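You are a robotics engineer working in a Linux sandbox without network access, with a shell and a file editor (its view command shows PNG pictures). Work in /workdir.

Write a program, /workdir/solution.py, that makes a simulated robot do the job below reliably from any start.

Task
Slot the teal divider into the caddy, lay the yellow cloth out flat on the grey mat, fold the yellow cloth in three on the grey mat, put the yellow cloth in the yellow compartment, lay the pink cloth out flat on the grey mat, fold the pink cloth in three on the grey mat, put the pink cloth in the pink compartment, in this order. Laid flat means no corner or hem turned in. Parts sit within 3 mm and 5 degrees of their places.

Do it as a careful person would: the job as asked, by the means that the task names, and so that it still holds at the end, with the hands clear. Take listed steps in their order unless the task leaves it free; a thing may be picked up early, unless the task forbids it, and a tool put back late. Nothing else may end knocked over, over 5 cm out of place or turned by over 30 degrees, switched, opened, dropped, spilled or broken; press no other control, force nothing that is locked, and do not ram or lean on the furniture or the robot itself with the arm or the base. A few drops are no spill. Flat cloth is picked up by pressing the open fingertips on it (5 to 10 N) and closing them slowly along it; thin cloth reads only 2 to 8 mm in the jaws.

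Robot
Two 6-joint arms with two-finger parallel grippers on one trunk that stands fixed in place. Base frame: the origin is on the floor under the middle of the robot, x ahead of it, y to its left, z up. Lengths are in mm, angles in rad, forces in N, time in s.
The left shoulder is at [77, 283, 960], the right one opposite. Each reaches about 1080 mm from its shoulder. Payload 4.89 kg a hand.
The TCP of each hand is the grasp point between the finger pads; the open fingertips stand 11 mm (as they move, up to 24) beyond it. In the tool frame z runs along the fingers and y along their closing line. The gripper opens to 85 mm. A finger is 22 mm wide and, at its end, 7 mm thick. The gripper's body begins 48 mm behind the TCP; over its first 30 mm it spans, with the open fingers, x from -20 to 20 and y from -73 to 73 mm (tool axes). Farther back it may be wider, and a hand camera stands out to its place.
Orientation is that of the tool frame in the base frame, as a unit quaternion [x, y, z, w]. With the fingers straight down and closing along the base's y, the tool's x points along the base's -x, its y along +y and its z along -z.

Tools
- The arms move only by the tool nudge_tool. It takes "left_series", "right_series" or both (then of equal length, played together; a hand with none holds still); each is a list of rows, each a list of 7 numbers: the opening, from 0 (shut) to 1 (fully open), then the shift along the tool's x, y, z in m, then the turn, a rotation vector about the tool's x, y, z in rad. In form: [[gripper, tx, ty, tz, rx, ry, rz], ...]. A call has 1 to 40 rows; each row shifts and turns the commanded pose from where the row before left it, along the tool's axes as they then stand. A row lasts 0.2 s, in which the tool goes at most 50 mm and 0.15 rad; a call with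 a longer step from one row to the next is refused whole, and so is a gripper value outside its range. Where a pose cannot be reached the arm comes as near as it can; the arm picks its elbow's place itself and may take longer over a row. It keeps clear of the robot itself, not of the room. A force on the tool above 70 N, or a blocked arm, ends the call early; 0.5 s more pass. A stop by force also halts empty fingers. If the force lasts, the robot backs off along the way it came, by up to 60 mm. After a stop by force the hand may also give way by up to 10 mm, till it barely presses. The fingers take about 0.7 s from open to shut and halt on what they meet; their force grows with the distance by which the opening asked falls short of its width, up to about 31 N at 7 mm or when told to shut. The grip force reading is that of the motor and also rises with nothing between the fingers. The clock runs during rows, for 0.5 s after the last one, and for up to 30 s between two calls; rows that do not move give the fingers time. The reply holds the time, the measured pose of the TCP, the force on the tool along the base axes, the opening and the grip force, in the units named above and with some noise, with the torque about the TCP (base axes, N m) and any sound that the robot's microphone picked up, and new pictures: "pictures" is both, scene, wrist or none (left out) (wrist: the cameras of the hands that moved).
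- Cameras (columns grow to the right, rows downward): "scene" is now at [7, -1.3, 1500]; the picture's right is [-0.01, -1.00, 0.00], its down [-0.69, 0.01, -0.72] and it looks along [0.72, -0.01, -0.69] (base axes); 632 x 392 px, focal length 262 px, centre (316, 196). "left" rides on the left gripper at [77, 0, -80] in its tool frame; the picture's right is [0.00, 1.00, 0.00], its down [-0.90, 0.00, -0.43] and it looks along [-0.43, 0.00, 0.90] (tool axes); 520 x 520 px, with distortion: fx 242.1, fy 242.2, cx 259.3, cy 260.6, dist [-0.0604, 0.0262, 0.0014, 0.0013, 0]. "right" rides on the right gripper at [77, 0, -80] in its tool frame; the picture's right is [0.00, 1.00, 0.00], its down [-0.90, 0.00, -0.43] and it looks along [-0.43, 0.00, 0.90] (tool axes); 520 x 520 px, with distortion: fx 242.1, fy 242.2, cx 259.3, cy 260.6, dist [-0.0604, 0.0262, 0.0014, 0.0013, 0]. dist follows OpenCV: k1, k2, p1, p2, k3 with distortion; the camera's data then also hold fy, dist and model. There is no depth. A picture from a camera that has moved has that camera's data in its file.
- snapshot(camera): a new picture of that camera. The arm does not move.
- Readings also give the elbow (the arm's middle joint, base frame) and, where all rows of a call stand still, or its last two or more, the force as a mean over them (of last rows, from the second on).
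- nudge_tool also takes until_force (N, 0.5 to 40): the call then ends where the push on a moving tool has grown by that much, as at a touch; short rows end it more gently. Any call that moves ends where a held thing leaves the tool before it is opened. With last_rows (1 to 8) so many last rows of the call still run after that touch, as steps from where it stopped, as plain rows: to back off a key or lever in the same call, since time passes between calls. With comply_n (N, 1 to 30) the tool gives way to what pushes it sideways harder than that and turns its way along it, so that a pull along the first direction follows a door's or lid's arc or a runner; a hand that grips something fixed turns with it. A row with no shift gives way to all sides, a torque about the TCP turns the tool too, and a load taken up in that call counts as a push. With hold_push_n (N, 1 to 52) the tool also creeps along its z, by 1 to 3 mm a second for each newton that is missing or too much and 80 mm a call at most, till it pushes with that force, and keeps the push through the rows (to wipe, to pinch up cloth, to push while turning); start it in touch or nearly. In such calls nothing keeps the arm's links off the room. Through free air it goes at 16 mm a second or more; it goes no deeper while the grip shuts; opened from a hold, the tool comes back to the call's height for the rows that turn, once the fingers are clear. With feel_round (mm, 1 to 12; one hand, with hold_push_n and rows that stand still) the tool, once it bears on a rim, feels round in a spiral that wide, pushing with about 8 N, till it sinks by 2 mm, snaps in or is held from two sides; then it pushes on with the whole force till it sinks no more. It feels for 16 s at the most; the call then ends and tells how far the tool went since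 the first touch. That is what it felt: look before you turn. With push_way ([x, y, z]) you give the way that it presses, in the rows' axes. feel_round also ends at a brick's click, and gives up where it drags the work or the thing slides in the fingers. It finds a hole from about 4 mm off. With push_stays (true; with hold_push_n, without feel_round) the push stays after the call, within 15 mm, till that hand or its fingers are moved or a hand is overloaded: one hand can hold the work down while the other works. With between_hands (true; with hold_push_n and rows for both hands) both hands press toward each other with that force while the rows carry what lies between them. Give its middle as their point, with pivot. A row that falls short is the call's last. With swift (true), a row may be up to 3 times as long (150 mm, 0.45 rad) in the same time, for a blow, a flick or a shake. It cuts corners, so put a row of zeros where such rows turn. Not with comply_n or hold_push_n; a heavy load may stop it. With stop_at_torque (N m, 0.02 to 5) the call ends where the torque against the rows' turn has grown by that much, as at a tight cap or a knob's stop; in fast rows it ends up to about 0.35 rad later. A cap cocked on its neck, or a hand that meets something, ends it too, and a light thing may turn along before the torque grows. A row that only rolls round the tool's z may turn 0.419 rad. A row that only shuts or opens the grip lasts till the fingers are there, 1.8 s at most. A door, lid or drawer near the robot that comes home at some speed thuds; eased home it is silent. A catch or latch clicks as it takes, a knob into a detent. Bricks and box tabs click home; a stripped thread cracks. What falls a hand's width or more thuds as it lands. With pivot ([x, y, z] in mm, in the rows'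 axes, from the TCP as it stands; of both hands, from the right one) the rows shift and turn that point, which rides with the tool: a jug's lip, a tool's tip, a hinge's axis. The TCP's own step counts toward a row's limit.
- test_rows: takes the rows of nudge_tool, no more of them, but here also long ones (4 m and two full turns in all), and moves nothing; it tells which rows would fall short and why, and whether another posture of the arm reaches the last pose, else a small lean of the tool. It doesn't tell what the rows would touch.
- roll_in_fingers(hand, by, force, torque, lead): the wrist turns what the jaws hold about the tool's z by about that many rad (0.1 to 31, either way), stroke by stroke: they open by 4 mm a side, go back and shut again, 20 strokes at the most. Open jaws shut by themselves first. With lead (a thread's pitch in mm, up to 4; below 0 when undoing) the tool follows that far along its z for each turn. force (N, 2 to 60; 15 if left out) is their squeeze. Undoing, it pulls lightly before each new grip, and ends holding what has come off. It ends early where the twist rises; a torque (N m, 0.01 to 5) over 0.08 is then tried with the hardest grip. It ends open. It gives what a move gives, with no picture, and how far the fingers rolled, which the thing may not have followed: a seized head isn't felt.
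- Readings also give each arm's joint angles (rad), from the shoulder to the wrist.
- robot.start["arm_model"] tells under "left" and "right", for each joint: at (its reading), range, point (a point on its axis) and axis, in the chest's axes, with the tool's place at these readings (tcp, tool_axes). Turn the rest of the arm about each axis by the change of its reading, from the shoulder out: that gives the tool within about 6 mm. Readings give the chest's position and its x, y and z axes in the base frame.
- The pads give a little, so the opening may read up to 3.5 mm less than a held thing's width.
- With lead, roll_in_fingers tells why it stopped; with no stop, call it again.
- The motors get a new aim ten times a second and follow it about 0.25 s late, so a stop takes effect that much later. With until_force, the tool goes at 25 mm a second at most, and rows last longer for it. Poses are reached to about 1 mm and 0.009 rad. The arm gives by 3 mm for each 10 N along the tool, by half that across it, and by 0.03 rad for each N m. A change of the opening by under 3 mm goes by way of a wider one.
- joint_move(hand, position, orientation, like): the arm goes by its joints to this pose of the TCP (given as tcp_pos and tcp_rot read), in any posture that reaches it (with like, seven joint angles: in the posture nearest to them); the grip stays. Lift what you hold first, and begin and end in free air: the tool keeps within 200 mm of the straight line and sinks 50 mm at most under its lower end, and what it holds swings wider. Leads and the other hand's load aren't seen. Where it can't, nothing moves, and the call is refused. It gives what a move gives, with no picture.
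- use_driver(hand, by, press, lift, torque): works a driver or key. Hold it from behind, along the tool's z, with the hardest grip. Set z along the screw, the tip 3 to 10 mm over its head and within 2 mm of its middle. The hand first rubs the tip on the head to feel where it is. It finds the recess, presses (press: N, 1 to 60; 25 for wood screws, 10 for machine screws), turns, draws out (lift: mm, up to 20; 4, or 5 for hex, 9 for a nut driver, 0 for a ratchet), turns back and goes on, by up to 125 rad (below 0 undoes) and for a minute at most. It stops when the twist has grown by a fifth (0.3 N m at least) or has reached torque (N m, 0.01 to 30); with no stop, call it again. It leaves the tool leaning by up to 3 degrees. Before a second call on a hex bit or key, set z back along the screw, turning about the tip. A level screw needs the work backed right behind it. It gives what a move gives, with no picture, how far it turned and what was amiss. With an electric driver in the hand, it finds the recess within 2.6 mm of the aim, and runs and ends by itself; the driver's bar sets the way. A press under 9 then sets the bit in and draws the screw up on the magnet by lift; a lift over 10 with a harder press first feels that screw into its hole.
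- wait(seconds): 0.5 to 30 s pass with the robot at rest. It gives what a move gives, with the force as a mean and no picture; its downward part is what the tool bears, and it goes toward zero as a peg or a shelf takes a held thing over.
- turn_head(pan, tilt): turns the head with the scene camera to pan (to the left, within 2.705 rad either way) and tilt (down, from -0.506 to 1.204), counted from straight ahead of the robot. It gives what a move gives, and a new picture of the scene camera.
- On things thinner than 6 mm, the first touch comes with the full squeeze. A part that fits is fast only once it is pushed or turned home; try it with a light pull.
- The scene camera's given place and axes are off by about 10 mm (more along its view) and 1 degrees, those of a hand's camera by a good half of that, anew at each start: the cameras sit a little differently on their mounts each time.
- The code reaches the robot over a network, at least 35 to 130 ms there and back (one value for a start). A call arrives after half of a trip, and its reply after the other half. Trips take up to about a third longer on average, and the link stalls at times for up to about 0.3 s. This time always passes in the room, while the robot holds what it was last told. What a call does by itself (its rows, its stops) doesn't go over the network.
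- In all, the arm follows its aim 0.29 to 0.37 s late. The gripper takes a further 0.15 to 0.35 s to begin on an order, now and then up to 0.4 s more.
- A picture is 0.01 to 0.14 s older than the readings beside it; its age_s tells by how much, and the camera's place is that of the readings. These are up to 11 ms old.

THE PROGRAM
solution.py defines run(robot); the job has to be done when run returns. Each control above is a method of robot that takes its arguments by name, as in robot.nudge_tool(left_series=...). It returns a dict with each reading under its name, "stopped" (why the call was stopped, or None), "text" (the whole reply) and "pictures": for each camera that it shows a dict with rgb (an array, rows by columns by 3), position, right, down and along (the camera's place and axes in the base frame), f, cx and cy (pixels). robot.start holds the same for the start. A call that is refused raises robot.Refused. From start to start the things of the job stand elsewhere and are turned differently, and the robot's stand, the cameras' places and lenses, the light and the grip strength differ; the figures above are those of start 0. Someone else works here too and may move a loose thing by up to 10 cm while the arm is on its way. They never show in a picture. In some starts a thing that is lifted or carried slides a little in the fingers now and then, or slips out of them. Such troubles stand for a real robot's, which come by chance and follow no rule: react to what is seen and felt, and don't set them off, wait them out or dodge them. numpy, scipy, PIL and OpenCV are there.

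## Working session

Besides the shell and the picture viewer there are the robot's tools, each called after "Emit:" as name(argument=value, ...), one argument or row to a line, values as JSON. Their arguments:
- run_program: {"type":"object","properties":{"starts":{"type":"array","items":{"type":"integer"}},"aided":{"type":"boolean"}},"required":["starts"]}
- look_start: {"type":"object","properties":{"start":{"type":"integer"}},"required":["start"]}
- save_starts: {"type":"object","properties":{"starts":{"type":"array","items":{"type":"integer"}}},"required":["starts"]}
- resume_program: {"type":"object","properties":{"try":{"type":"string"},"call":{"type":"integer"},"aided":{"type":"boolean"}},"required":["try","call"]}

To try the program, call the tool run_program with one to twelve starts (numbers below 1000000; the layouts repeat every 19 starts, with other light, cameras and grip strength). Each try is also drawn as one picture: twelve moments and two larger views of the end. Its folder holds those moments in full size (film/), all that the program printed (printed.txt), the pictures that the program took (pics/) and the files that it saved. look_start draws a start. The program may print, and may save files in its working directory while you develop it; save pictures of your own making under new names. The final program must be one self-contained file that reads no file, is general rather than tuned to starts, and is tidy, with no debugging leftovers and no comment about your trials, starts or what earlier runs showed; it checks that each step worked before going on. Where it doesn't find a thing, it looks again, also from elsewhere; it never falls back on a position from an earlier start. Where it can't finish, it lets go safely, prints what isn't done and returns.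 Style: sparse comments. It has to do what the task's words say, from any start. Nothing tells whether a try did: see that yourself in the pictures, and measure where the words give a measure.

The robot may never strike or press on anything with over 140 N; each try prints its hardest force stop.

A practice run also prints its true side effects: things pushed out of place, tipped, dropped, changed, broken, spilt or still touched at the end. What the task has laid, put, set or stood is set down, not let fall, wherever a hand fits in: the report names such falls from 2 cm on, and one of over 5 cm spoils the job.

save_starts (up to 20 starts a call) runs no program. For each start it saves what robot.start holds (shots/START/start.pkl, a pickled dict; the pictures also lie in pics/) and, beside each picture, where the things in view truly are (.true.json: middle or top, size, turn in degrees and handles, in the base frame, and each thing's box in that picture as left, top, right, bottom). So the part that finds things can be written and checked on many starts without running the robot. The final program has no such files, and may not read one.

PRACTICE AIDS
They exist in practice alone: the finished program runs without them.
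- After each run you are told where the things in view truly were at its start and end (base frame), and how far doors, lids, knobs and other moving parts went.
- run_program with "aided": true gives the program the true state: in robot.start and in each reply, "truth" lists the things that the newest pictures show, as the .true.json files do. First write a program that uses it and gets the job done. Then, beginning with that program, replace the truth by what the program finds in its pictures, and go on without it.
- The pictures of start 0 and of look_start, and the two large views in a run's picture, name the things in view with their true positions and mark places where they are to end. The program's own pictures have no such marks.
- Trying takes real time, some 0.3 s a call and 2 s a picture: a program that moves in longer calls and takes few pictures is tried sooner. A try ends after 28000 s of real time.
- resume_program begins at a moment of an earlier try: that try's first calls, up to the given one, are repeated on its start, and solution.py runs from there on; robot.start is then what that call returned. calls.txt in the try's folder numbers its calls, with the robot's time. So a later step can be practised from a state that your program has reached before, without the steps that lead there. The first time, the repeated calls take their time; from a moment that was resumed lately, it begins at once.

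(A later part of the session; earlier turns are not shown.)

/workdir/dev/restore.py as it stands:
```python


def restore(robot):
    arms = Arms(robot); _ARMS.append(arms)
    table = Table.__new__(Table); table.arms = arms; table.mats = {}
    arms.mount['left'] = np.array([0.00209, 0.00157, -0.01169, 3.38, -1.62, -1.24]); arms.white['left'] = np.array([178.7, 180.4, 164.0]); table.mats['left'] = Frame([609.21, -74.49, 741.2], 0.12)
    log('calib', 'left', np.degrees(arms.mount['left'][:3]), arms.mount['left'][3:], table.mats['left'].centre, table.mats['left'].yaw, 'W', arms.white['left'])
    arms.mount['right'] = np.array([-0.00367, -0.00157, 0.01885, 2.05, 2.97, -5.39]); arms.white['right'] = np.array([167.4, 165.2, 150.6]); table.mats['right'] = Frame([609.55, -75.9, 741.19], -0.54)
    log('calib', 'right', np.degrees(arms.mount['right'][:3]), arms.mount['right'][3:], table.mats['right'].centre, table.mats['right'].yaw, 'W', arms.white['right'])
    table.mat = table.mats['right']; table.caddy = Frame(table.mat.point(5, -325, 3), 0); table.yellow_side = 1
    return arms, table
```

View /workdir/v/a.png

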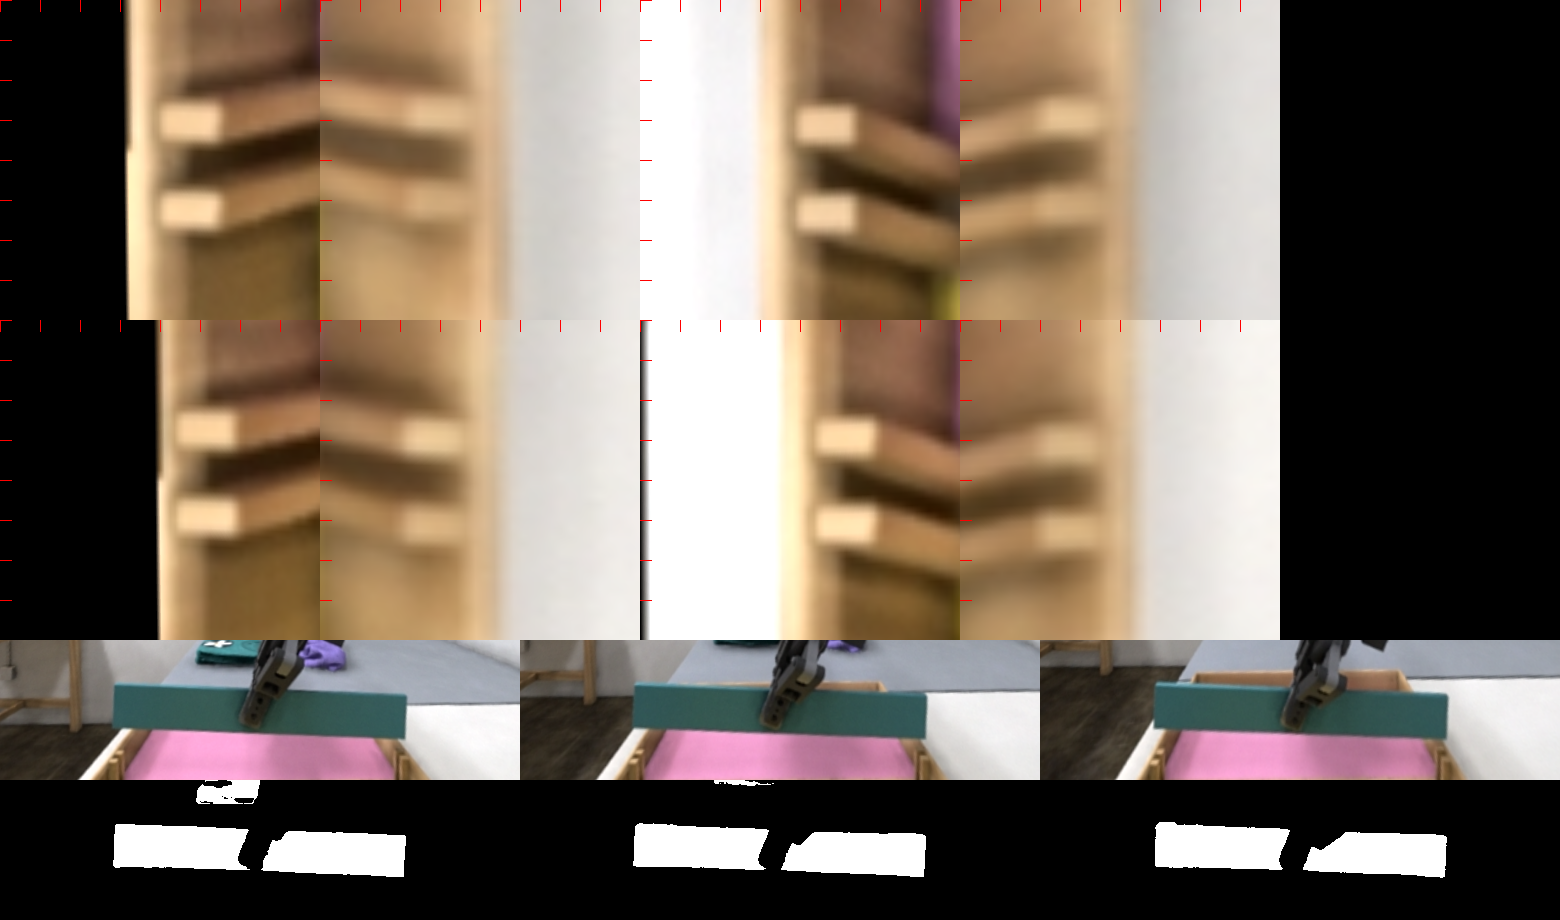

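```bash
cd /workdir; cat build.sh; wc -l dev/*.py; cat dev/p1_vision.py
```

```text
#!/bin/bash
cd /workdir; R=""; if [ -n "$2" ]; then python3 dev/resume.py $2; R=dev/restore.py; fi
L=""; grep -q "Lab(" dev/$1.py && L=dev/lab.py
cat dev/p1_vision.py dev/p2_motion.py dev/p3_divider.py dev/p4_cloth.py dev/dbg.py $R $L dev/$1.py > solution.py; python3 -m py_compile solution.py && wc -l solution.py; date
    89 dev/base.py
    31 dev/cam.py
    34 dev/caps.py
    10 dev/crop.py
    76 dev/dbg.py
    16 dev/e1.py
    34 dev/e10.py
    46 dev/e11.py
    14 dev/e12.py
    27 dev/e13.py
    28 dev/e14.py
    16 dev/e15.py
    17 dev/e16.py
    29 dev/e2.py
    16 dev/e3.py
    27 dev/e4.py
    21 dev/e5.py
    12 dev/e6.py
     9 dev/e7.py
     9 dev/e8.py
    36 dev/e9.py
    15 dev/kinds.py
   143 dev/lab.py
    52 dev/mock.py
    13 dev/mont.py
    24 dev/off.py
   164 dev/old_p4.py
   378 dev/p1_vision.py
   184 dev/p2_motion.py
   290 dev/p3_divider.py
   317 dev/p4_020.py
   419 dev/p4_cloth.py
    12 dev/resheet.py
    11 dev/restore.py
    18 dev/resume.py
    19 dev/sheets.py
    19 dev/sum.py
    13 dev/t2.py
    15 dev/t3.py
    16 dev/t4.py
    22 dev/t_board.py
    16 dev/tops.py
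  2757 total
"""Slots the divider into the caddy, then lays out, folds and stores the two cloths."""
import cv2
import numpy as np
from scipy import ndimage
from scipy.optimize import least_squares
from scipy.spatial.transform import Rotation as Rot

HANDS = ('left', 'right')
UP = np.array([0.0, 0.0, 1.0])
TABLE_GUESS = 740.0
MAT_SIDE = 328.0
CLOTH = 260.0
BOARD = np.array([298.0, 5.0, 45.0])
CORNERS = ((-1, -1), (-1, 1), (1, 1), (1, -1))


class Failed(Exception):
    pass


class Slipped(Exception):
    pass


def unit(v):
    return np.asarray(v, float) / np.linalg.norm(v)


def heading(deg):
    return np.array([np.cos(np.radians(deg)), np.sin(np.radians(deg)), 0.0])


def bearing(v):
    return float(np.degrees(np.arctan2(v[1], v[0])))


def wrap(deg, period=360.0):
    return (deg + period / 2) % period - period / 2


def at(p, z):
    return np.array([p[0], p[1], z], float)


def left_of(v):
    return np.array([-v[1], v[0], 0.0])


# ---------------------------------------------------------------- pictures

class View:
    """A picture with its camera's pose, corrected by the mount error (turn, shift)."""

    def __init__(self, pic, mount=(0,) * 6, white=(1, 1, 1)):
        self.rgb = np.asarray(pic['rgb'], np.float32) / np.asarray(white, np.float32)
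        self.given = Rot.from_matrix(np.array([pic['right'], pic['down'], pic['along']], float).T)
        self.given_pos = np.array(pic['position'], float)
        self.K = np.array([[pic['f'], 0, pic['cx']], [0, pic.get('fy', pic['f']), pic['cy']], [0, 0, 1.0]])
        self.dist = np.array(pic['dist'], float) if pic.get('dist') is not None else np.zeros(5)
        self.remount(mount)

    def remount(self, mount):
        mount = np.array(mount, float)
        self.R = (self.given * Rot.from_rotvec(mount[:3])).as_matrix()
        self.pos = self.given_pos + self.given.apply(mount[3:])

    def project(self, pts):
        c = (np.asarray(pts, float) - self.pos) @ self.R
        z = np.maximum(c[..., 2], 1e-3)
        x, y = np.clip(c[..., 0] / z, -3, 3), np.clip(c[..., 1] / z, -3, 3)
        k1, k2, p1, p2, k3 = self.dist
        r2 = x * x + y * y
        s = 1 + r2 * (k1 + r2 * (k2 + r2 * k3))
        u = x * s + 2 * p1 * x * y + p2 * (r2 + 2 * x * x)
        v = y * s + p1 * (r2 + 2 * y * y) + 2 * p2 * x * y
        return np.stack([self.K[0, 0] * u + self.K[0, 2], self.K[1, 1] * v + self.K[1, 2]], -1)

    def rays(self, pts):
        return (np.asarray(pts, float) - self.pos) @ self.R

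    def hit(self, rays, z):
        d = rays @ self.R.T
        return self.pos + d * ((z - self.pos[2]) / d[:, 2:])

    def sample(self, pts):
        uv = self.project(pts).astype(np.float32)
        return cv2.remap(self.rgb, uv[..., 0], uv[..., 1], cv2.INTER_LINEAR)


class Plan:
    """A view seen from straight above, true to scale at one height."""

    def __init__(self, view, centre, half, z, res=1.0):
        self.origin, self.res, self.z = np.asarray(centre[:2], float) - half, res, z
        n = (2 * np.broadcast_to(half, 2) / res).astype(int)
        self.grid = self.world(np.stack(np.meshgrid(np.arange(n[0]), np.arange(n[1])), -1))
        self.rgb = view.sample(self.grid)

    def world(self, px):
        xy = self.origin + np.asarray(px, float) * self.res
        return np.concatenate([xy, np.full(xy.shape[:-1] + (1,), self.z)], -1)

    def rectangle(self, mask):
        """Centre, long side, short side and bearing of the long side."""
        c, (a, b), deg = cv2.minAreaRect(cv2.findNonZero(mask.astype(np.uint8)))
        if a < b:
            a, b, deg = b, a, deg + 90
        return self.world(c), (a + 1) * self.res, (b + 1) * self.res, wrap(deg, 180)


def tones(rgb):
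    """Log red/green, log blue/green and brightness, relative to the table's white."""
    r, g, b = np.moveaxis(rgb + 0.012, -1, 0)
    return np.log(r / g), np.log(b / g), rgb.max(-1)


def coloured(rgb, name):
    red, blue, level = tones(rgb)
    if name == 'yellow':
        return (blue < -0.45) & (red < 0.1 - 0.18 * blue) & (red > -0.1) & (level > 0.12)
    if name == 'pink':
        return (red > 0.24) & (blue > 0.08) & (blue < red) & (level > 0.12)
    if name == 'teal':
        return (red < -0.3) & (abs(blue) < 0.21) & (level > 0.12)
    if name == 'mat':
        return (abs(red + 0.13) < 0.09) & (abs(blue - 0.02) < 0.08) & (level > 0.2) & (level < 0.68)
    raise ValueError(name)


def closed(mask, size):
    return cv2.morphologyEx(mask.astype(np.uint8), cv2.MORPH_CLOSE, np.ones(np.broadcast_to(size, 2), np.uint8)) > 0


def blobs(mask, min_area, opening=3):
    mask = cv2.morphologyEx(mask.astype(np.uint8), cv2.MORPH_OPEN, np.ones((opening, opening), np.uint8))
    n, labels, stats, _ = cv2.connectedComponentsWithStats(mask)
    order = sorted(range(1, n), key=lambda i: -stats[i, cv2.CC_STAT_AREA])
    return [labels == i for i in order if stats[i, cv2.CC_STAT_AREA] >= min_area]


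def table_white(rgb):
    px = rgb.reshape(-1, 3)
    px = px[(px.min(1) > 0.8 * px.max(1)) & (px.max(1) < 250) & (px.max(1) > 40)]
    level = px.mean(1)
    return np.median(px[level >= np.percentile(level, 70)], 0)


def edge_points(view, a, b, outward, reach, feature, inside, outside, count=60):
    """Points of the edge near the line a-b, where `feature` falls most steeply outward."""
    s = np.arange(-reach - 4, reach + 4.01, 0.25)
    base = np.linspace(a, b, count)
    rgb = view.sample(base[:, None] + s[None, :, None] * outward)
    fall = -ndimage.gaussian_filter1d(feature(rgb), 2.5, axis=1, order=1)
    fall[:, :16] = fall[:, -16:] = 0
    is_in, is_out = inside(rgb), outside(rgb)
    found = []
    for i, k in enumerate(fall.argmax(1)):
        if 16 < k < len(s) - 17 and is_in[i, k - 14] and is_out[i, k + 14]:
            w = np.maximum(fall[i, k - 10:k + 11] - 0.35 * fall[i, k], 0)
            found.append(base[i] + outward * (w @ s[k - 10:k + 11]) / w.sum())
    return np.array(found).reshape(-1, 3)


class Frame:
    """A level frame on the table: u points roughly ahead, v to its left."""

    def __init__(self, centre, yaw):
        self.centre, self.yaw = np.array(centre, float), float(yaw)
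        self.u = heading(yaw)
        self.v = left_of(self.u)
        self.z = self.centre[2]

    def point(self, u, v, z=0.0):
        return self.centre + u * self.u + v * self.v + z * UP

    def local(self, p):
        d = np.asarray(p, float) - self.centre
        return np.stack([d @ self.u, d @ self.v], -1)


def rough_mat(view):
    plan = Plan(view, (750, 0), np.array([450, 600]), TABLE_GUESS, 3.0)
    rgb = cv2.blur(plan.rgb, (3, 3)) / table_white(plan.rgb)
    best = None
    for blob in blobs(coloured(rgb, 'mat'), 0.5 * (MAT_SIDE / 3) ** 2, 7):
        centre, long, short, yaw = plan.rectangle(blob)
        miss = abs(long - MAT_SIDE) + abs(short - MAT_SIDE)
        if miss < 80 and (best is None or miss < best[0]):
            best = miss, Frame(centre, wrap(yaw, 90))


def mat_edges(view, mat, reach):
    def bare(rgb):
        red, blue, level = tones(rgb)
        return (level > 0.5) & (abs(red) < 0.12) & (abs(blue) < 0.12)

    edges = []
    for k in range(4):
        out = heading(mat.yaw + 90 * k)
        mid, run = mat.centre + out * MAT_SIDE / 2, left_of(out) * (MAT_SIDE / 2 - 20)
        edges.append(view.rays(edge_points(view, mid - run, mid + run, out, reach,
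                                           lambda rgb: -rgb[..., 1], lambda rgb: coloured(rgb, 'mat'), bare)))
    return edges


def fit_mount(views, mat):
    """The camera's mount error and the mat's pose from the mat's edges in several views."""
    x = np.r_[np.zeros(6), mat.centre, mat.yaw, MAT_SIDE]
    start = x.copy()
    spread = np.r_[[0.02] * 3, [8.0] * 3, [50.0] * 4, 4.0]
    for reach in (30, 12, 5):
        edges = [mat_edges(v, Frame(x[6:9], x[9]), reach) for v in views]

        def misfit(x):
            r = [(x - start) / spread]
            for view, sides in zip(views, edges):
                view.remount(x[:6])
                for k, rays in enumerate(sides):
                    r.append(((view.hit(rays, x[8]) - x[6:9]) @ heading(x[9] + 90 * k) - x[10] / 2) / 0.4)
            return np.concatenate(r)

        fit = least_squares(misfit, x, loss='soft_l1', x_scale=np.r_[[0.005] * 3, [1.0] * 6, 0.3, 1.0])
        x = fit.x
        r = misfit(x)[len(x):] * 0.4
    good = len(r) > 100 * len(views) and np.median(abs(r)) < 0.6
    return (x[:6], Frame(x[6:9], x[9])) if good else None


def rough_caddy(view, near):
    """The caddy's frame at its floor and the side (+1 left, -1 right) of the yellow compartment."""
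    plan = Plan(view, near, np.array([400, 650]), near[2] + 3, 2.5)
    floors = {}
    for name in ('yellow', 'pink'):
        found = [plan.rectangle(b) for b in blobs(closed(coloured(plan.rgb, name), 13), 2000, 5)]
        floors[name] = [r for r in found if 200 < r[1] < 340 and 70 < r[2] < 145]
    for y in floors['yellow']:
        for p in floors['pink']:
            if 100 < np.linalg.norm(y[0] - p[0]) < 165 and abs(wrap(y[3] - p[3], 180)) < 12:
                frame = Frame((y[0] + p[0]) / 2, y[3] + wrap(p[3] - y[3], 180) / 2)
                return frame, np.sign((y[0] - p[0]) @ frame.v)
    return None


def floor_edges(view, caddy, name, side, reach):
    """Points of a compartment floor's inner edge, near end and far end."""
    channel = 1 if name == 'yellow' else 2
    tests = (lambda rgb: rgb[..., channel], lambda rgb: coloured(rgb, name), lambda rgb: rgb.max(-1) > 0.1)
    inner = edge_points(view, caddy.point(-125, 7 * side), caddy.point(125, 7 * side), -side * caddy.v, reach, *tests)
    return [inner] + [edge_points(view, caddy.point(150 * end, 20 * side), caddy.point(150 * end, 100 * side),
                                  end * caddy.u, reach, *tests, 20) for end in (-1, 1)]


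def fit_caddy(view, caddy, yellow_side, least_ends=1):
    """Refines the caddy's frame on the inner edges and the ends of its two coloured floors."""
    for reach in (10, 3):
        lines = [(pts, axis, sign) for name, side in (('yellow', yellow_side), ('pink', -yellow_side))
                 for pts, axis, sign in zip(floor_edges(view, caddy, name, side, reach), (1, 0, 0), (side, -1, 1))
                 if len(pts) >= 8]
        long_edges = sum(axis for _, axis, _ in lines)
        if long_edges < 2 or len(lines) - long_edges < least_ends:
            return None

        def misfit(x):
            frame = Frame(at(x, caddy.z), x[2])
            return np.concatenate([[0.3 * (x[3] - 149), 0.01 * caddy.local(frame.centre)[0]]]
                                  + [frame.local(pts)[:, axis] * sign - x[3 + axis] for pts, axis, sign in lines])

        fit = least_squares(misfit, np.r_[caddy.centre[:2], caddy.yaw, 149, 8], loss='cauchy', f_scale=0.4)
        caddy = Frame(at(fit.x, caddy.z), fit.x[2])
    log('  fit_caddy', fit.x, np.median(abs(fit.fun)), [len(l[0]) for l in lines])
    return caddy if np.median(abs(fit.fun)) < 0.5 and abs(fit.x[3] - 149) < 6 and abs(fit.x[4] - 8.5) < 2 else None


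def rough_board(view, near, z, radius):
    plan = Plan(view, near, radius, z, 1.5)
    for blob in blobs(closed(coloured(plan.rgb, 'teal'), 25), 300, 2):
        centre, long, short, yaw = plan.rectangle(blob)
        if 220 < long < 380 and short < 0.4 * long:
            return Frame(centre, yaw)
    return None


def board_ends(view, centre, along, up):
    """The ends of the board's middle line, taken to lie in the plane given by a point and two axes."""
    s, t = np.meshgrid(np.arange(-260.0, 260), np.arange(-70.0, 70))
    rgb = view.sample(centre + s[..., None] * along + t[..., None] * up)
    for blob in blobs(closed(coloured(rgb, 'teal'), (3, 81)), 6000, 7):
        (s0, t0), (long, short), deg = cv2.minAreaRect(np.c_[s[blob], t[blob]].astype(np.float32))
        if long < short:
            long, short, deg = short, long, deg + 90
        if abs(long - BOARD[0]) < 30 and short < 85:
            break
    else:
        return None
    cos, sin, _ = heading(wrap(deg, 180))
    centre, along, up = centre + s0 * along + t0 * up, cos * along + sin * up, cos * up - sin * along
    colour = np.median(rgb[blob], 0)
    tests = (lambda px: -np.linalg.norm(px - colour, axis=-1), lambda px: px[..., 1] > 0.1, lambda px: tones(px)[0] > -0.35)
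    ends, rims = [], []
    for sign in (-1, 1):
        end, rim = centre + sign * along * long / 2, centre + sign * up * short / 2
        ends.append((edge_points(view, end - 12 * up, end + 12 * up, sign * along, 8, *tests, 12) - centre) @ along)
        rims.append([(edge_points(view, rim + k * 100 * along, rim + k * 136 * along, sign * up, 10, *tests, 12) - centre) @ up
                     for k in (-1, 1)])
    if min(map(len, ends + rims[0] + rims[1])) < 4:
        return None
    s = np.array([np.median(e) for e in ends])
    t = np.array([(np.median(low) + np.median(high)) / 2 for low, high in zip(*rims)])
    t = t.mean() + (t[1] - t[0]) * s / 236
    return centre + s[:, None] * along + t[:, None] * up


def standing_board(view, board):
    """Refines the frame of the upright board, seen from its side."""
    for _ in range(2):
        ends = board_ends(view, board.centre, board.u, UP)
        if ends is None:
            return None
        a, b = view.hit(view.rays(ends), board.z)
        board = Frame((a + b) / 2, bearing(b - a))
    log('  standing', board.centre, board.yaw, np.linalg.norm(b - a))
    return board if abs(np.linalg.norm(b - a) - BOARD[0]) < 12 else None


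class Sheet:
    """A cloth's outline seen from above, in the frame of its bounding rectangle."""

    def __init__(self, plan, mask):
        self.plan, self.mask = plan, ndimage.binary_fill_holes(mask)
        centre, long, short, yaw = plan.rectangle(self.mask)
        self.frame = Frame(centre, wrap(yaw, 90))
        self.size = np.array([long, short] if abs(yaw) < 45 else [short, long])
        self.area = self.mask.sum() * plan.res ** 2
        contours, _ = cv2.findContours(self.mask.astype(np.uint8), cv2.RETR_EXTERNAL, cv2.CHAIN_APPROX_NONE)
        self.outline = plan.world(max(contours, key=len)[:, 0])

    def covers(self, pts):
        px = (np.asarray(pts)[..., :2] - self.plan.origin) / self.plan.res
        return ndimage.map_coordinates(self.mask.astype(np.float32), [px[..., 1], px[..., 0]], order=1)

    def corner(self, end, side):
        return self.outline[np.argmax(self.frame.local(self.outline) @ [end, side])]

    def squareness(self, end, side):
        """How well the outline at this corner matches a right angle: 1 for a true, flat corner."""
        s, t = np.meshgrid(np.arange(-12, 45.0), np.arange(-12, 45.0))
        inside, best = (s > -1) & (t > -1), 0
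        for turn in range(-24, 25, 4):
            u = heading(self.frame.yaw + turn)
            seen = self.covers(self.corner(end, side) - s[..., None] * end * u - t[..., None] * side * left_of(u))
            best = max(best, 1 - abs(seen - inside).sum() / inside.sum())
        return best

    def corner_angle(self, end, side):
        """The outline's angle close to the corner, in degrees; a turned-in corner is blunt."""
        ring = np.array([heading(deg) for deg in range(0, 360, 3)])
        return 360 * self.covers(self.corner(end, side) + 14 * ring).mean()

    def sides(self):
        corners = np.array([self.corner(*c) for c in CORNERS])
        return np.linalg.norm(corners - np.roll(corners, 1, 0), axis=1)

    def edge_length(self, end):
        return np.linalg.norm(self.corner(end, 1) - self.corner(end, -1))


def find_sheet(view, name, near, half, z, caddy=None, res=1.0):
    """The largest patch of the cloth's colour near a place, leaving out the caddy."""
    plan = Plan(view, near, half, z, res)
    mask = coloured(cv2.blur(plan.rgb, (2, 2)) if res > 1 else plan.rgb, name)
    if caddy is not None:
        mask &= ~(abs(caddy.local(plan.grid)) < [160, 135]).all(-1)
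    for blob in blobs(closed(mask, 3), 60 ** 2 / res ** 2):
        sheet = Sheet(plan, blob)
        if sheet.size.max() < 1.5 * CLOTH:
            return sheet
    return None
```

```bash
cd /workdir; cat dev/p2_motion.py dev/p3_divider.py
```

```text
# ---------------------------------------------------------------- motion

CAMERA = np.array([77.0, 0.0, -80.0])
SIDE = {'left': 1, 'right': -1}
OTHER = {'left': 'right', 'right': 'left'}


class Pose:
    """TCP position, the bearing the hand's camera faces, the fingertips' lean (degrees) and the opening (mm)."""

    def __init__(self, pos, yaw=0.0, lean=(0, 0, 0), gap=85.0):
        self.pos, self.yaw, self.lean, self.gap = np.array(pos, float), float(yaw), np.array(lean, float), float(gap)

    @property
    def rot(self):
        tip = Rot.from_rotvec(np.radians([self.lean[1], -self.lean[0], 0]))
        return tip * Rot.from_euler('z', self.yaw, degrees=True) * Rot.from_quat([0, 1, 0, 0])

    @staticmethod
    def of(pos, rot, near_yaw, gap):
        z = rot.apply(UP)
        lean = at(z, 0) / max(np.hypot(z[0], z[1]), 1e-9) * np.degrees(np.arccos(np.clip(-z[2], -1, 1)))
        level = Rot.from_rotvec(np.radians([lean[1], -lean[0], 0])).inv() * rot
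        return Pose(pos, near_yaw + wrap(bearing(level.apply([-1, 0, 0])) - near_yaw), lean, gap)

    @property
    def tip(self):
        return self.pos + tip_reach(self.gap) * self.rot.apply(UP)

    def but(self, **changes):
        return Pose(**{**vars(self), **changes})

    def moved(self, shift):
        return self.but(pos=self.pos + shift)

    def toward(self, other, t):
        return Pose(**{k: v + (vars(other)[k] - v) * t for k, v in vars(self).items()})


def tip_reach(gap):
    """How far the fingertips stand beyond the TCP at this opening."""
    return float(np.interp(gap, [0, 20, 40, 60, 85], [24.0, 24.0, 22.5, 18.5, 11.0]))


def camera_at(place, yaw, tilt=0.0):
    pose = Pose(place, yaw, -tilt * heading(yaw))
    return pose.moved(-pose.rot.apply(CAMERA))


def camera_on(target, yaw, distance, slope):
    """Looks at the target `slope` degrees from upright, with it in the clear upper half of the picture."""
    sight = np.sin(np.radians(slope)) * heading(yaw) - np.cos(np.radians(slope)) * UP
    return camera_at(target - distance * sight, yaw, 13 - slope)


class Arms:
    def __init__(self, robot):
        self.robot, self.now = robot, dict(robot.start)
        self.aim = {h: Pose((0, 0, 0), gap=85 if self.width(h) > 80 else max(self.width(h) - 8, 0)) for h in HANDS}
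        self.aim = {h: self.measured(h) for h in HANDS}
        self.holding = {h: None for h in HANDS}  # the least width at which a hand still holds its load
        self.mount = {c: np.zeros(6) for c in (*HANDS, 'scene')}
        self.white = {c: np.ones(3) for c in (*HANDS, 'scene')}
        chest = np.array(robot.start['chest position'])
        self.shoulder = {h: chest + robot.start['arm_model'][h]['point'][0] for h in HANDS}

    def measured(self, h):
        return Pose.of(self.now[h + '_tcp_pos'], Rot.from_quat(self.now[h + '_tcp_rot']), self.aim[h].yaw, self.aim[h].gap)

    def width(self, h):
        return self.now[h + '_grip_width']

    def force(self, h):
        return np.array(self.now.get(h + '_mean force') or self.now[h + '_contact_force'], float)

    def look(self, camera):
        pic = self.robot.snapshot(camera=camera)['pictures'][camera]
        return View(pic, self.mount[camera], self.white[camera])

    def spare_reach(self, h, pose):
        """How much of the upper and lower arm's length is left at this pose."""
        z = pose.rot.apply(UP)
        wrist = pose.pos - 242 * z - self.shoulder[h]
        ahead = heading(bearing(wrist) + SIDE[h] * np.degrees(np.arcsin(min(134 / np.hypot(*wrist[:2]), 1))))
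        wrist = wrist - 100 * unit(np.cross(z, left_of(ahead)))
        return 812 - np.hypot(wrist @ ahead, wrist[2])

    def outward(self, h, pos):
        return unit(at(pos - self.shoulder[h], 0))

    def in_reach(self, h, pose, spare=8.0):
        """The pose, leaning outward as far as it takes to reach it."""
        for extra in range(0, 62, 2):
            leaning = pose.but(lean=pose.lean + extra * self.outward(h, pose.pos))
            if self.spare_reach(h, leaning) >= spare:
                break
        return leaning

    def tips_at(self, h, point, yaw, gap=0.0, lean=(0, 0, 0), way=None):
        """The pose with the fingertips at this point, leaning `way` (else outward) as far as the reach asks."""
        way = self.outward(h, point) if way is None else way
        for extra in range(0, 62, 2):
            pose = Pose(point, yaw, lean + extra * way, gap)
            pose = pose.moved(point - pose.tip)
            if self.spare_reach(h, pose) >= 8:
                break
        return pose

    def go(self, step=45.0, turn=0.14, **kw):
        """Plays the way points given as left= and right= together; other arguments go to nudge_tool."""
        paths = {h: kw.pop(h) for h in HANDS if h in kw}
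        paths = {h: p if isinstance(p, list) else [p] for h, p in paths.items()}
        track = {h: [self.aim[h]] for h in paths}
        for i in range(max(map(len, paths.values()))):
            legs = {h: (track[h][-1], p[min(i, len(p) - 1)]) for h, p in paths.items()}
            n = max(max(np.linalg.norm(b.pos - a.pos) / step,
                        np.radians(np.hypot(b.yaw - a.yaw, np.linalg.norm(b.lean - a.lean))) / turn)
                    for a, b in legs.values())
            n = max(int(np.ceil(n - 1e-6)), 1)
            for h, (a, b) in legs.items():
                track[h] += [a.toward(b, (k + 1) / n).but(gap=b.gap) for k in range(n)]
        for first in range(0, len(track[h]) - 1, 40):
            if not self.play({h: t[first:first + 41] for h, t in track.items()}, kw):
                return False
        return True

    def play(self, track, options):
        series = {}
        track = {h: [p.but(gap=0) for p in poses] if self.holding[h] is not None else poses for h, poses in track.items()}
        for h, poses in track.items():
            rots = [p.rot for p in poses]
            series[h + '_series'] = [
                [float(np.clip(b.gap / 85, 0, 1)), *(ra.inv().apply(b.pos - a.pos) / 1000).tolist(),
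                 *(ra.inv() * rb).as_rotvec().tolist()]
                for a, b, ra, rb in zip(poses, poses[1:], rots, rots[1:])]
        self.now = self.robot.nudge_tool(**series, **options)
        arrived = not self.now['stopped']
        for h, poses in track.items():
            pos = np.array(self.now[h + '_tcp_pos'])
            aim = poses[-1]
            if self.now['stopped']:
                fine = [a.toward(b, t / 10).but(gap=b.gap) for a, b in zip(poses, poses[1:]) for t in range(11)]
                aim = min(fine[::-1], key=lambda p: np.linalg.norm(p.pos - pos))
            if 'hold_push_n' in options:
                z = aim.rot.apply(UP)
                aim = aim.moved(z * ((pos - aim.pos) @ z + 0.3 * max(-self.force(h) @ z, 0)))
            self.aim[h] = aim
            real = self.measured(h)
            if (np.linalg.norm(real.pos - aim.pos) > 5 + 0.3 * np.linalg.norm(self.force(h))
                    or (real.rot.inv() * aim.rot).magnitude() > 0.06):
                self.aim[h], arrived = real, False
        if self.now['stopped']:
            log('   stopped:', self.now['stopped'])
        lost = [h for h in track if self.holding[h] is not None and self.width(h) < self.holding[h]]
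        if lost:
            log('   LOST', lost, [self.width(h) for h in lost])
            for h in lost:
                self.holding[h] = None
            raise Slipped
        return arrived

    def travel(self, **targets):
        """A move through free air, tried again where the arm fell behind or was stopped."""
        targets = {h: [self.in_reach(h, p) for p in (path if isinstance(path, list) else [path])]
                   for h, path in targets.items()}
        if self.go(**targets):
            return True
        return self.go(step=25.0, **{h: path[-1] for h, path in targets.items()})

    def parking(self, h):
        return Pose((480, 440 * SIDE[h], 1050))

    def rise(self, hands, z):
        low = {h: self.in_reach(h, self.aim[h].but(pos=at(self.aim[h].pos, z))) for h in hands if self.aim[h].pos[2] < z - 5}
        if low:
            self.go(**low)

    def park(self, *hands):
        hands = [h for h in hands if np.linalg.norm(self.aim[h].pos - self.parking(h).pos) > 20]
        if hands:
            self.rise(hands, TABLE_GUESS + 120)
            self.travel(**{h: self.parking(h) for h in hands})


# ---------------------------------------------------------------- the table

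class Table:
    """What is known of the work place; measuring the mat also calibrates the hand cameras."""

    def __init__(self, arms):
        self.arms = arms
        self.mats = {}
        self.caddy = self.yellow_side = None
        arms.park(*HANDS)
        rough = self.find_mat()
        for h in HANDS:
            rough = self.mats[h] = self.calibrate(h, rough)
            if h == 'left':
                arms.park(h)
        self.mat = self.mats['right']

    def head_views(self):
        for pan, tilt in ((0.0, 0.8), (-0.45, 0.75), (0.45, 0.75), (0.0, 0.55)):
            self.arms.robot.turn_head(pan=pan, tilt=tilt)
            yield self.arms.look('scene')

    def hand_views(self, h, places):
        for x, y in places:
            self.arms.travel(**{h: camera_at((x, y, TABLE_GUESS + 400), 0)})
            yield self.arms.look(h)

    def find_mat(self):
        for views in (self.head_views(), self.hand_views('left', ((600, 100), (600, -100)))):
            for view in views:
                mat = rough_mat(view)
                if mat is not None:
                    return mat
        raise Failed('the grey mat was not found')

    def calibrate(self, h, mat):
        arms, s = self.arms, SIDE[h]
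        for attempt in range(3):
            arms.white[h], arms.mount[h] = np.ones(3), np.zeros(6)
            arms.travel(**{h: camera_at(mat.point(-50, 0, 300 + 30 * attempt), 0)})
            views = [arms.look(h)]
            mat = rough_mat(views[0]) or mat
            arms.white[h] = table_white(Plan(views[0], mat.centre, 220, mat.z, 3.0).rgb)
            views[0].rgb /= arms.white[h].astype(np.float32)
            for u, v, z, yaw, tilt in ((0, 40 * s, 280, -80 * s, 0), (-150, 0, 200, 0, -12), (0, -20 * s, 240, 80 * s, 22)):
                arms.travel(**{h: camera_at(mat.point(u, v, z + 30 * attempt), yaw, tilt)})
                views.append(arms.look(h))
            fit = fit_mount(views, mat)
            if fit is not None:
                arms.mount[h] = fit[0]
                log('calib', h, np.degrees(fit[0][:3]), fit[0][3:], fit[1].centre, fit[1].yaw)
                return fit[1]
        raise Failed(f'the {h} camera could not be calibrated on the mat')

    def left_view(self):
        """A picture of the left camera, placed as the right arm measures the table."""
        view, a, b = self.arms.look('left'), self.mats['left'], self.mats['right']
        turn = Rot.from_euler('z', b.yaw - a.yaw, degrees=True).as_matrix()
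        view.R, view.pos = turn @ view.R, b.centre + turn @ (view.pos - a.centre)
        return view

    def search(self, finder, places):
        """The first result of `finder` in pictures of the head, then of the right hand."""
        self.arms.park(*HANDS)
        for view in self.head_views():
            tint = table_white(Plan(view, self.mat.centre, 260, self.mat.z, 3.0).rgb * self.arms.white['scene'])
            view.rgb *= (self.arms.white['scene'] / tint).astype(np.float32)
            self.arms.white['scene'] = tint
            found = finder(view)
            if found is not None:
                return found
        for view in self.hand_views('right', [self.mat.point(u, v)[:2] for u, v in places]):
            found = finder(view)
            if found is not None:
                return found
        return None

    def find_caddy(self):
        found = self.search(lambda view: rough_caddy(view, self.mat.centre), ((-60, -300), (-60, 0), (80, -200)))
        if found is None:
            raise Failed('the caddy was not found')
        self.caddy, self.yellow_side = found

    def measure_caddy(self):
        """Averages two looks from either side of the slot."""
        fits = []
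        for attempt in range(7):
            if self.caddy is None or (attempt == 4 and not fits):
                self.find_caddy()
            place = self.caddy.point(-25, 40 if attempt % 2 else -40, 270 + 30 * (attempt // 2))
            self.arms.travel(right=camera_at(place, self.caddy.yaw, 12))
            view = self.arms.look('right')
            self.caddy, self.yellow_side = rough_caddy(view, self.mat.centre) or (self.caddy, self.yellow_side)
            fit = fit_caddy(view, self.caddy, self.yellow_side)
            if fit is None:
                continue
            self.caddy = fit
            fits.append(fit)
            if len(fits) > 1 and np.linalg.norm(fit.centre - fits[-2].centre) < 3:
                self.caddy = Frame((fit.centre + fits[-2].centre) / 2, (fit.yaw + fits[-2].yaw) / 2)
                return
        raise Failed('the caddy could not be measured')

    def caddy_unmoved(self):
        fit = fit_caddy(self.arms.look('right'), self.caddy, self.yellow_side, 0)
        if fit is None:
            return False
        off = self.caddy.local(fit.centre)
        return abs(off[0]) < 4 and abs(off[1]) < 1.5 and abs(fit.yaw - self.caddy.yaw) < 0.5


# ---------------------------------------------------------------- the divider

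class Divider:
    REST_HEIGHT = 26.5  # of the standing board's middle over the mat
    RIM = 35.0

    def __init__(self, table):
        self.table, self.arms = table, table.arms
        self.z = table.mat.z + self.REST_HEIGHT

    def grasp_pose(self, board):
        """Square to the board and near its middle, leaning only as far as the reach asks."""
        options = []
        outward = self.arms.outward('right', board.centre)
        along = board.u * np.sign(board.u @ outward)
        across = board.v * np.sign(board.v @ outward)
        for shift in (0, 15, 30):
            for pitch in (0, 10, 20, 30):
                for roll in range(0, 46):
                    yaw = wrap(bearing(-along)) if pitch else wrap(board.yaw + 90, 180) - 90
                    rot = (Rot.from_rotvec(np.radians(roll) * np.cross(-UP, across))
                           * Pose((0, 0, 0), yaw, pitch * along).rot)
                    top = board.centre - shift * along + UP * BOARD[2] / 2
                    pose = Pose.of(top + (12 - 0.25 * roll) * rot.apply(UP), rot, yaw, 50)
                    if self.arms.spare_reach('right', pose) > 3:
                        options.append((3 * roll + 0.3 * pitch + 0.3 * shift, pose))
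                        break
        if not options:
            raise Failed('the divider is out of reach')
        return min(options, key=lambda o: o[0])[1]

    def find(self):
        board = self.table.search(lambda view: rough_board(view, self.table.mat.centre, self.z, 520),
                                  ((100, 0), (100, -250), (100, 150), (-100, 0)))
        if board is None:
            raise Failed('the divider was not found')
        return board

    def pick(self):
        arms = self.arms
        board = self.find()
        for attempt in range(6):
            across = board.v * np.sign(board.v @ arms.outward('right', board.centre))
            arms.travel(right=camera_on(board.centre, bearing(across), 290 + 30 * (attempt % 3), 38))
            view = arms.look('right')
            seen = rough_board(view, board.centre, self.z, 320)
            if seen is None:
                board = self.find()
                continue
            board, seen = seen, standing_board(view, seen)
            if seen is None:
                continue
            board = seen
            grasp = self.grasp_pose(board)
            back = -grasp.rot.apply(UP)
            arms.travel(right=[grasp.moved(110 * back), grasp.moved(45 * back)])
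            seen = self.held_or_standing(arms.look('right'), board)
            if not seen or not arms.go(right=grasp, step=8, until_force=6):
                arms.go(right=arms.aim['right'].moved(100 * back))
                continue
            arms.go(right=[grasp.but(gap=g).moved(0.01 * k * back) for k, g in enumerate((35, 22, 14, 8, 0, 0))])
            log('closed', arms.width('right'), arms.force('right'), arms.now['right_ft_torque'])
            if not 2 < arms.width('right') < 8:
                arms.go(right=[grasp, grasp.moved(100 * back)])
                continue
            arms.holding['right'] = 1.5
            arms.go(right=grasp.moved(20 * back), step=8)
            arms.go(right=grasp.moved(60 * back + (1 - back[2]) * 60 * UP), step=25)
            upright = Rot.from_euler('z', board.yaw, degrees=True)
            tipped = Rot.align_vectors([grasp.rot.apply([0, 1, 0]), board.u],
                                       [board.v * np.sign(board.v @ grasp.rot.apply([0, 1, 0])), board.u])[0] * upright
            centre = board.centre + (UP - tipped.apply(UP)) * BOARD[2] / 2
            self.hold = grasp.rot.inv().apply(centre - grasp.pos) * [1, 0, 1], grasp.rot.inv() * tipped
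            return
        raise Failed('the divider could not be picked up')

    def held_or_standing(self, view, board):
        top = np.array([board.point(u, 0, BOARD[2] / 2) for u in np.linspace(-50, 50, 21)])
        near = np.stack([top + v * board.v for v in np.linspace(-5, 5, 11)])
        return coloured(view.sample(near), 'teal').any(0).mean() > 0.7

    def tool_for(self, near, far, slide=0.0):
        """The hand's pose that puts the held board's lower corners at (aside, height over the caddy's floor)."""
        caddy, (offset, turn) = self.table.caddy, self.hold
        aside, rise = np.subtract(far, near) / BOARD[0]
        board = Rot.from_euler('ZY', [np.radians(caddy.yaw) + aside, -np.arcsin(rise)])
        centre = caddy.point(slide, *np.add(near, far) / 2) + board.apply(UP) * BOARD[2] / 2
        rot = board * Rot.from_euler('z', np.pi * (turn.apply([1, 0, 0])[0] > 0)) * turn.inv()
        return Pose.of(centre - rot.apply(offset), rot, caddy.yaw, 0)

    def hover(self):
        """Brings the board next to the slot and makes sure that the caddy is still there."""
        for attempt in range(3):
            self.arms.travel(right=self.tool_for((25, self.RIM + 28), (25, self.RIM + 28)))
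            if attempt == 2 or self.table.caddy_unmoved():
                return
            self.table.measure_caddy()

    def seen_board(self, centre):
        """The middle and the slope of the board over the slot, judged against the caddy by the left camera."""
        caddy, side = self.table.caddy, self.table.yellow_side
        for attempt in range(3):
            stand = camera_on(caddy.point(0, 0, self.RIM + 15), caddy.yaw - 90, 320 + 30 * attempt, 55 - 5 * attempt)
            if np.linalg.norm(self.arms.aim['left'].pos - stand.pos) > 1:
                self.arms.travel(left=stand)
            view = self.table.left_view()
            ends = board_ends(view, centre, caddy.u, UP)
            floor = floor_edges(view, caddy, 'yellow' if side > 0 else 'pink', 1, 8)[1:]
            if ends is not None and min(map(len, floor)) > 4:
                if self.bias is None:
                    self.bias = np.mean([np.median(caddy.local(pts)[:, 0]) for pts in floor]) * caddy.u
                log('seen', ends.mean(0) - centre, self.bias, ends[1, 2] - ends[0, 2], np.linalg.norm(ends[1] - ends[0]))
                return ends.mean(0) - self.bias, np.arcsin((ends[1, 2] - ends[0, 2]) / BOARD[0])
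        return None

    def measure_hold(self):
        """Updates how the board sits in the fingers; returns the heights of its near and far lower corner."""
        tool, (offset, turn) = self.arms.measured('right'), self.hold
        seen = self.seen_board(tool.pos + tool.rot.apply(offset))
        if seen is None:
            raise Failed('the held divider could not be seen')
        centre, slope = seen
        along = (tool.rot * turn).apply([1, 0, 0])
        slipped = slope - np.arcsin(along[2] * np.sign(along @ self.table.caddy.u))
        turn = tool.rot.inv() * Rot.from_rotvec(-slipped * self.table.caddy.v) * tool.rot * turn
        self.hold = tool.rot.inv().apply(centre - tool.pos) * [1, 0, 1], turn
        return centre[2] - self.table.caddy.z - BOARD[2] / 2 + np.array([-0.5, 0.5]) * slope * BOARD[0]

    def enter(self, sweep):
        """Feels the far end into its ribs, then the near end; each sweeps from side to side as it sinks."""
        arms, rim = self.arms, self.RIM
        t = np.linspace(0, 1, 38)
        wobble = sweep * np.sin(6 * np.pi * t) * np.interp(t, [0, 0.2, 0.75, 1], [0.5, 1, 1, 0.3])
        arms.go(right=self.tool_for((0, rim + 30), (0, rim + 14), -2), step=20)
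        self.bias = None
        self.measure_hold()
        arms.go(right=[self.tool_for((0, rim + 18), (w, rim + 1 - 12 * k), -2) for w, k in zip(wobble, t)])
        heights = self.measure_hold()
        log('far', heights - rim, arms.force('right'), arms.now['right_ft_torque'])
        if heights[1] > rim - 6:
            return False
        arms.go(right=[self.tool_for((0, rim + 10), (0, rim - 14), slide) for slide in (-1, 1, 2.2)])
        log('wall', arms.force('right'), arms.now['right_ft_torque'])
        arms.go(right=[self.tool_for((w, rim + 2 - 13 * k), (0, rim - 14), 2.2 - k) for w, k in zip(wobble, t)])
        heights = self.measure_hold()
        log('near', heights - rim, arms.force('right'), arms.now['right_ft_torque'])
        return heights.max() < rim - 6

    def press_home(self):
        """Presses the board down, and lets go if it then stands level on the caddy's floor."""
        arms = self.arms
        arms.go(right=[self.tool_for((0, 14), (0, 14)), self.tool_for((0, -6), (0, -6))], step=4, until_force=6)
        level = arms.aim['right']
        arms.go(right=[level] * 6, hold_push_n=12)
        log('down', arms.measured('right').pos - self.tool_for((0, 0), (0, 0)).pos, arms.force('right'), arms.now['right_ft_torque'])
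        arms.go(right=level)
        if not self.seated():
            return False
        arms.holding['right'] = None
        arms.go(right=level.but(gap=30))
        arms.go(right=level.but(gap=30).moved(80 * UP))
        return True

    def seated(self):
        place = self.table.caddy.point(0, 0, BOARD[2] / 2)
        seen = self.seen_board(place)
        return seen is not None and abs(seen[0] - place)[2] < 5 and abs(seen[1]) < 0.02

    def slot_in(self):
        self.table.measure_caddy()
        self.pick()
        self.hover()
        for attempt in range(3):
            if self.enter(2.5 + 0.7 * (attempt % 3)) and self.press_home():
                log('seated', self.seated())
                return
            self.arms.go(right=self.arms.aim['right'].moved(45 * UP), step=12)
```

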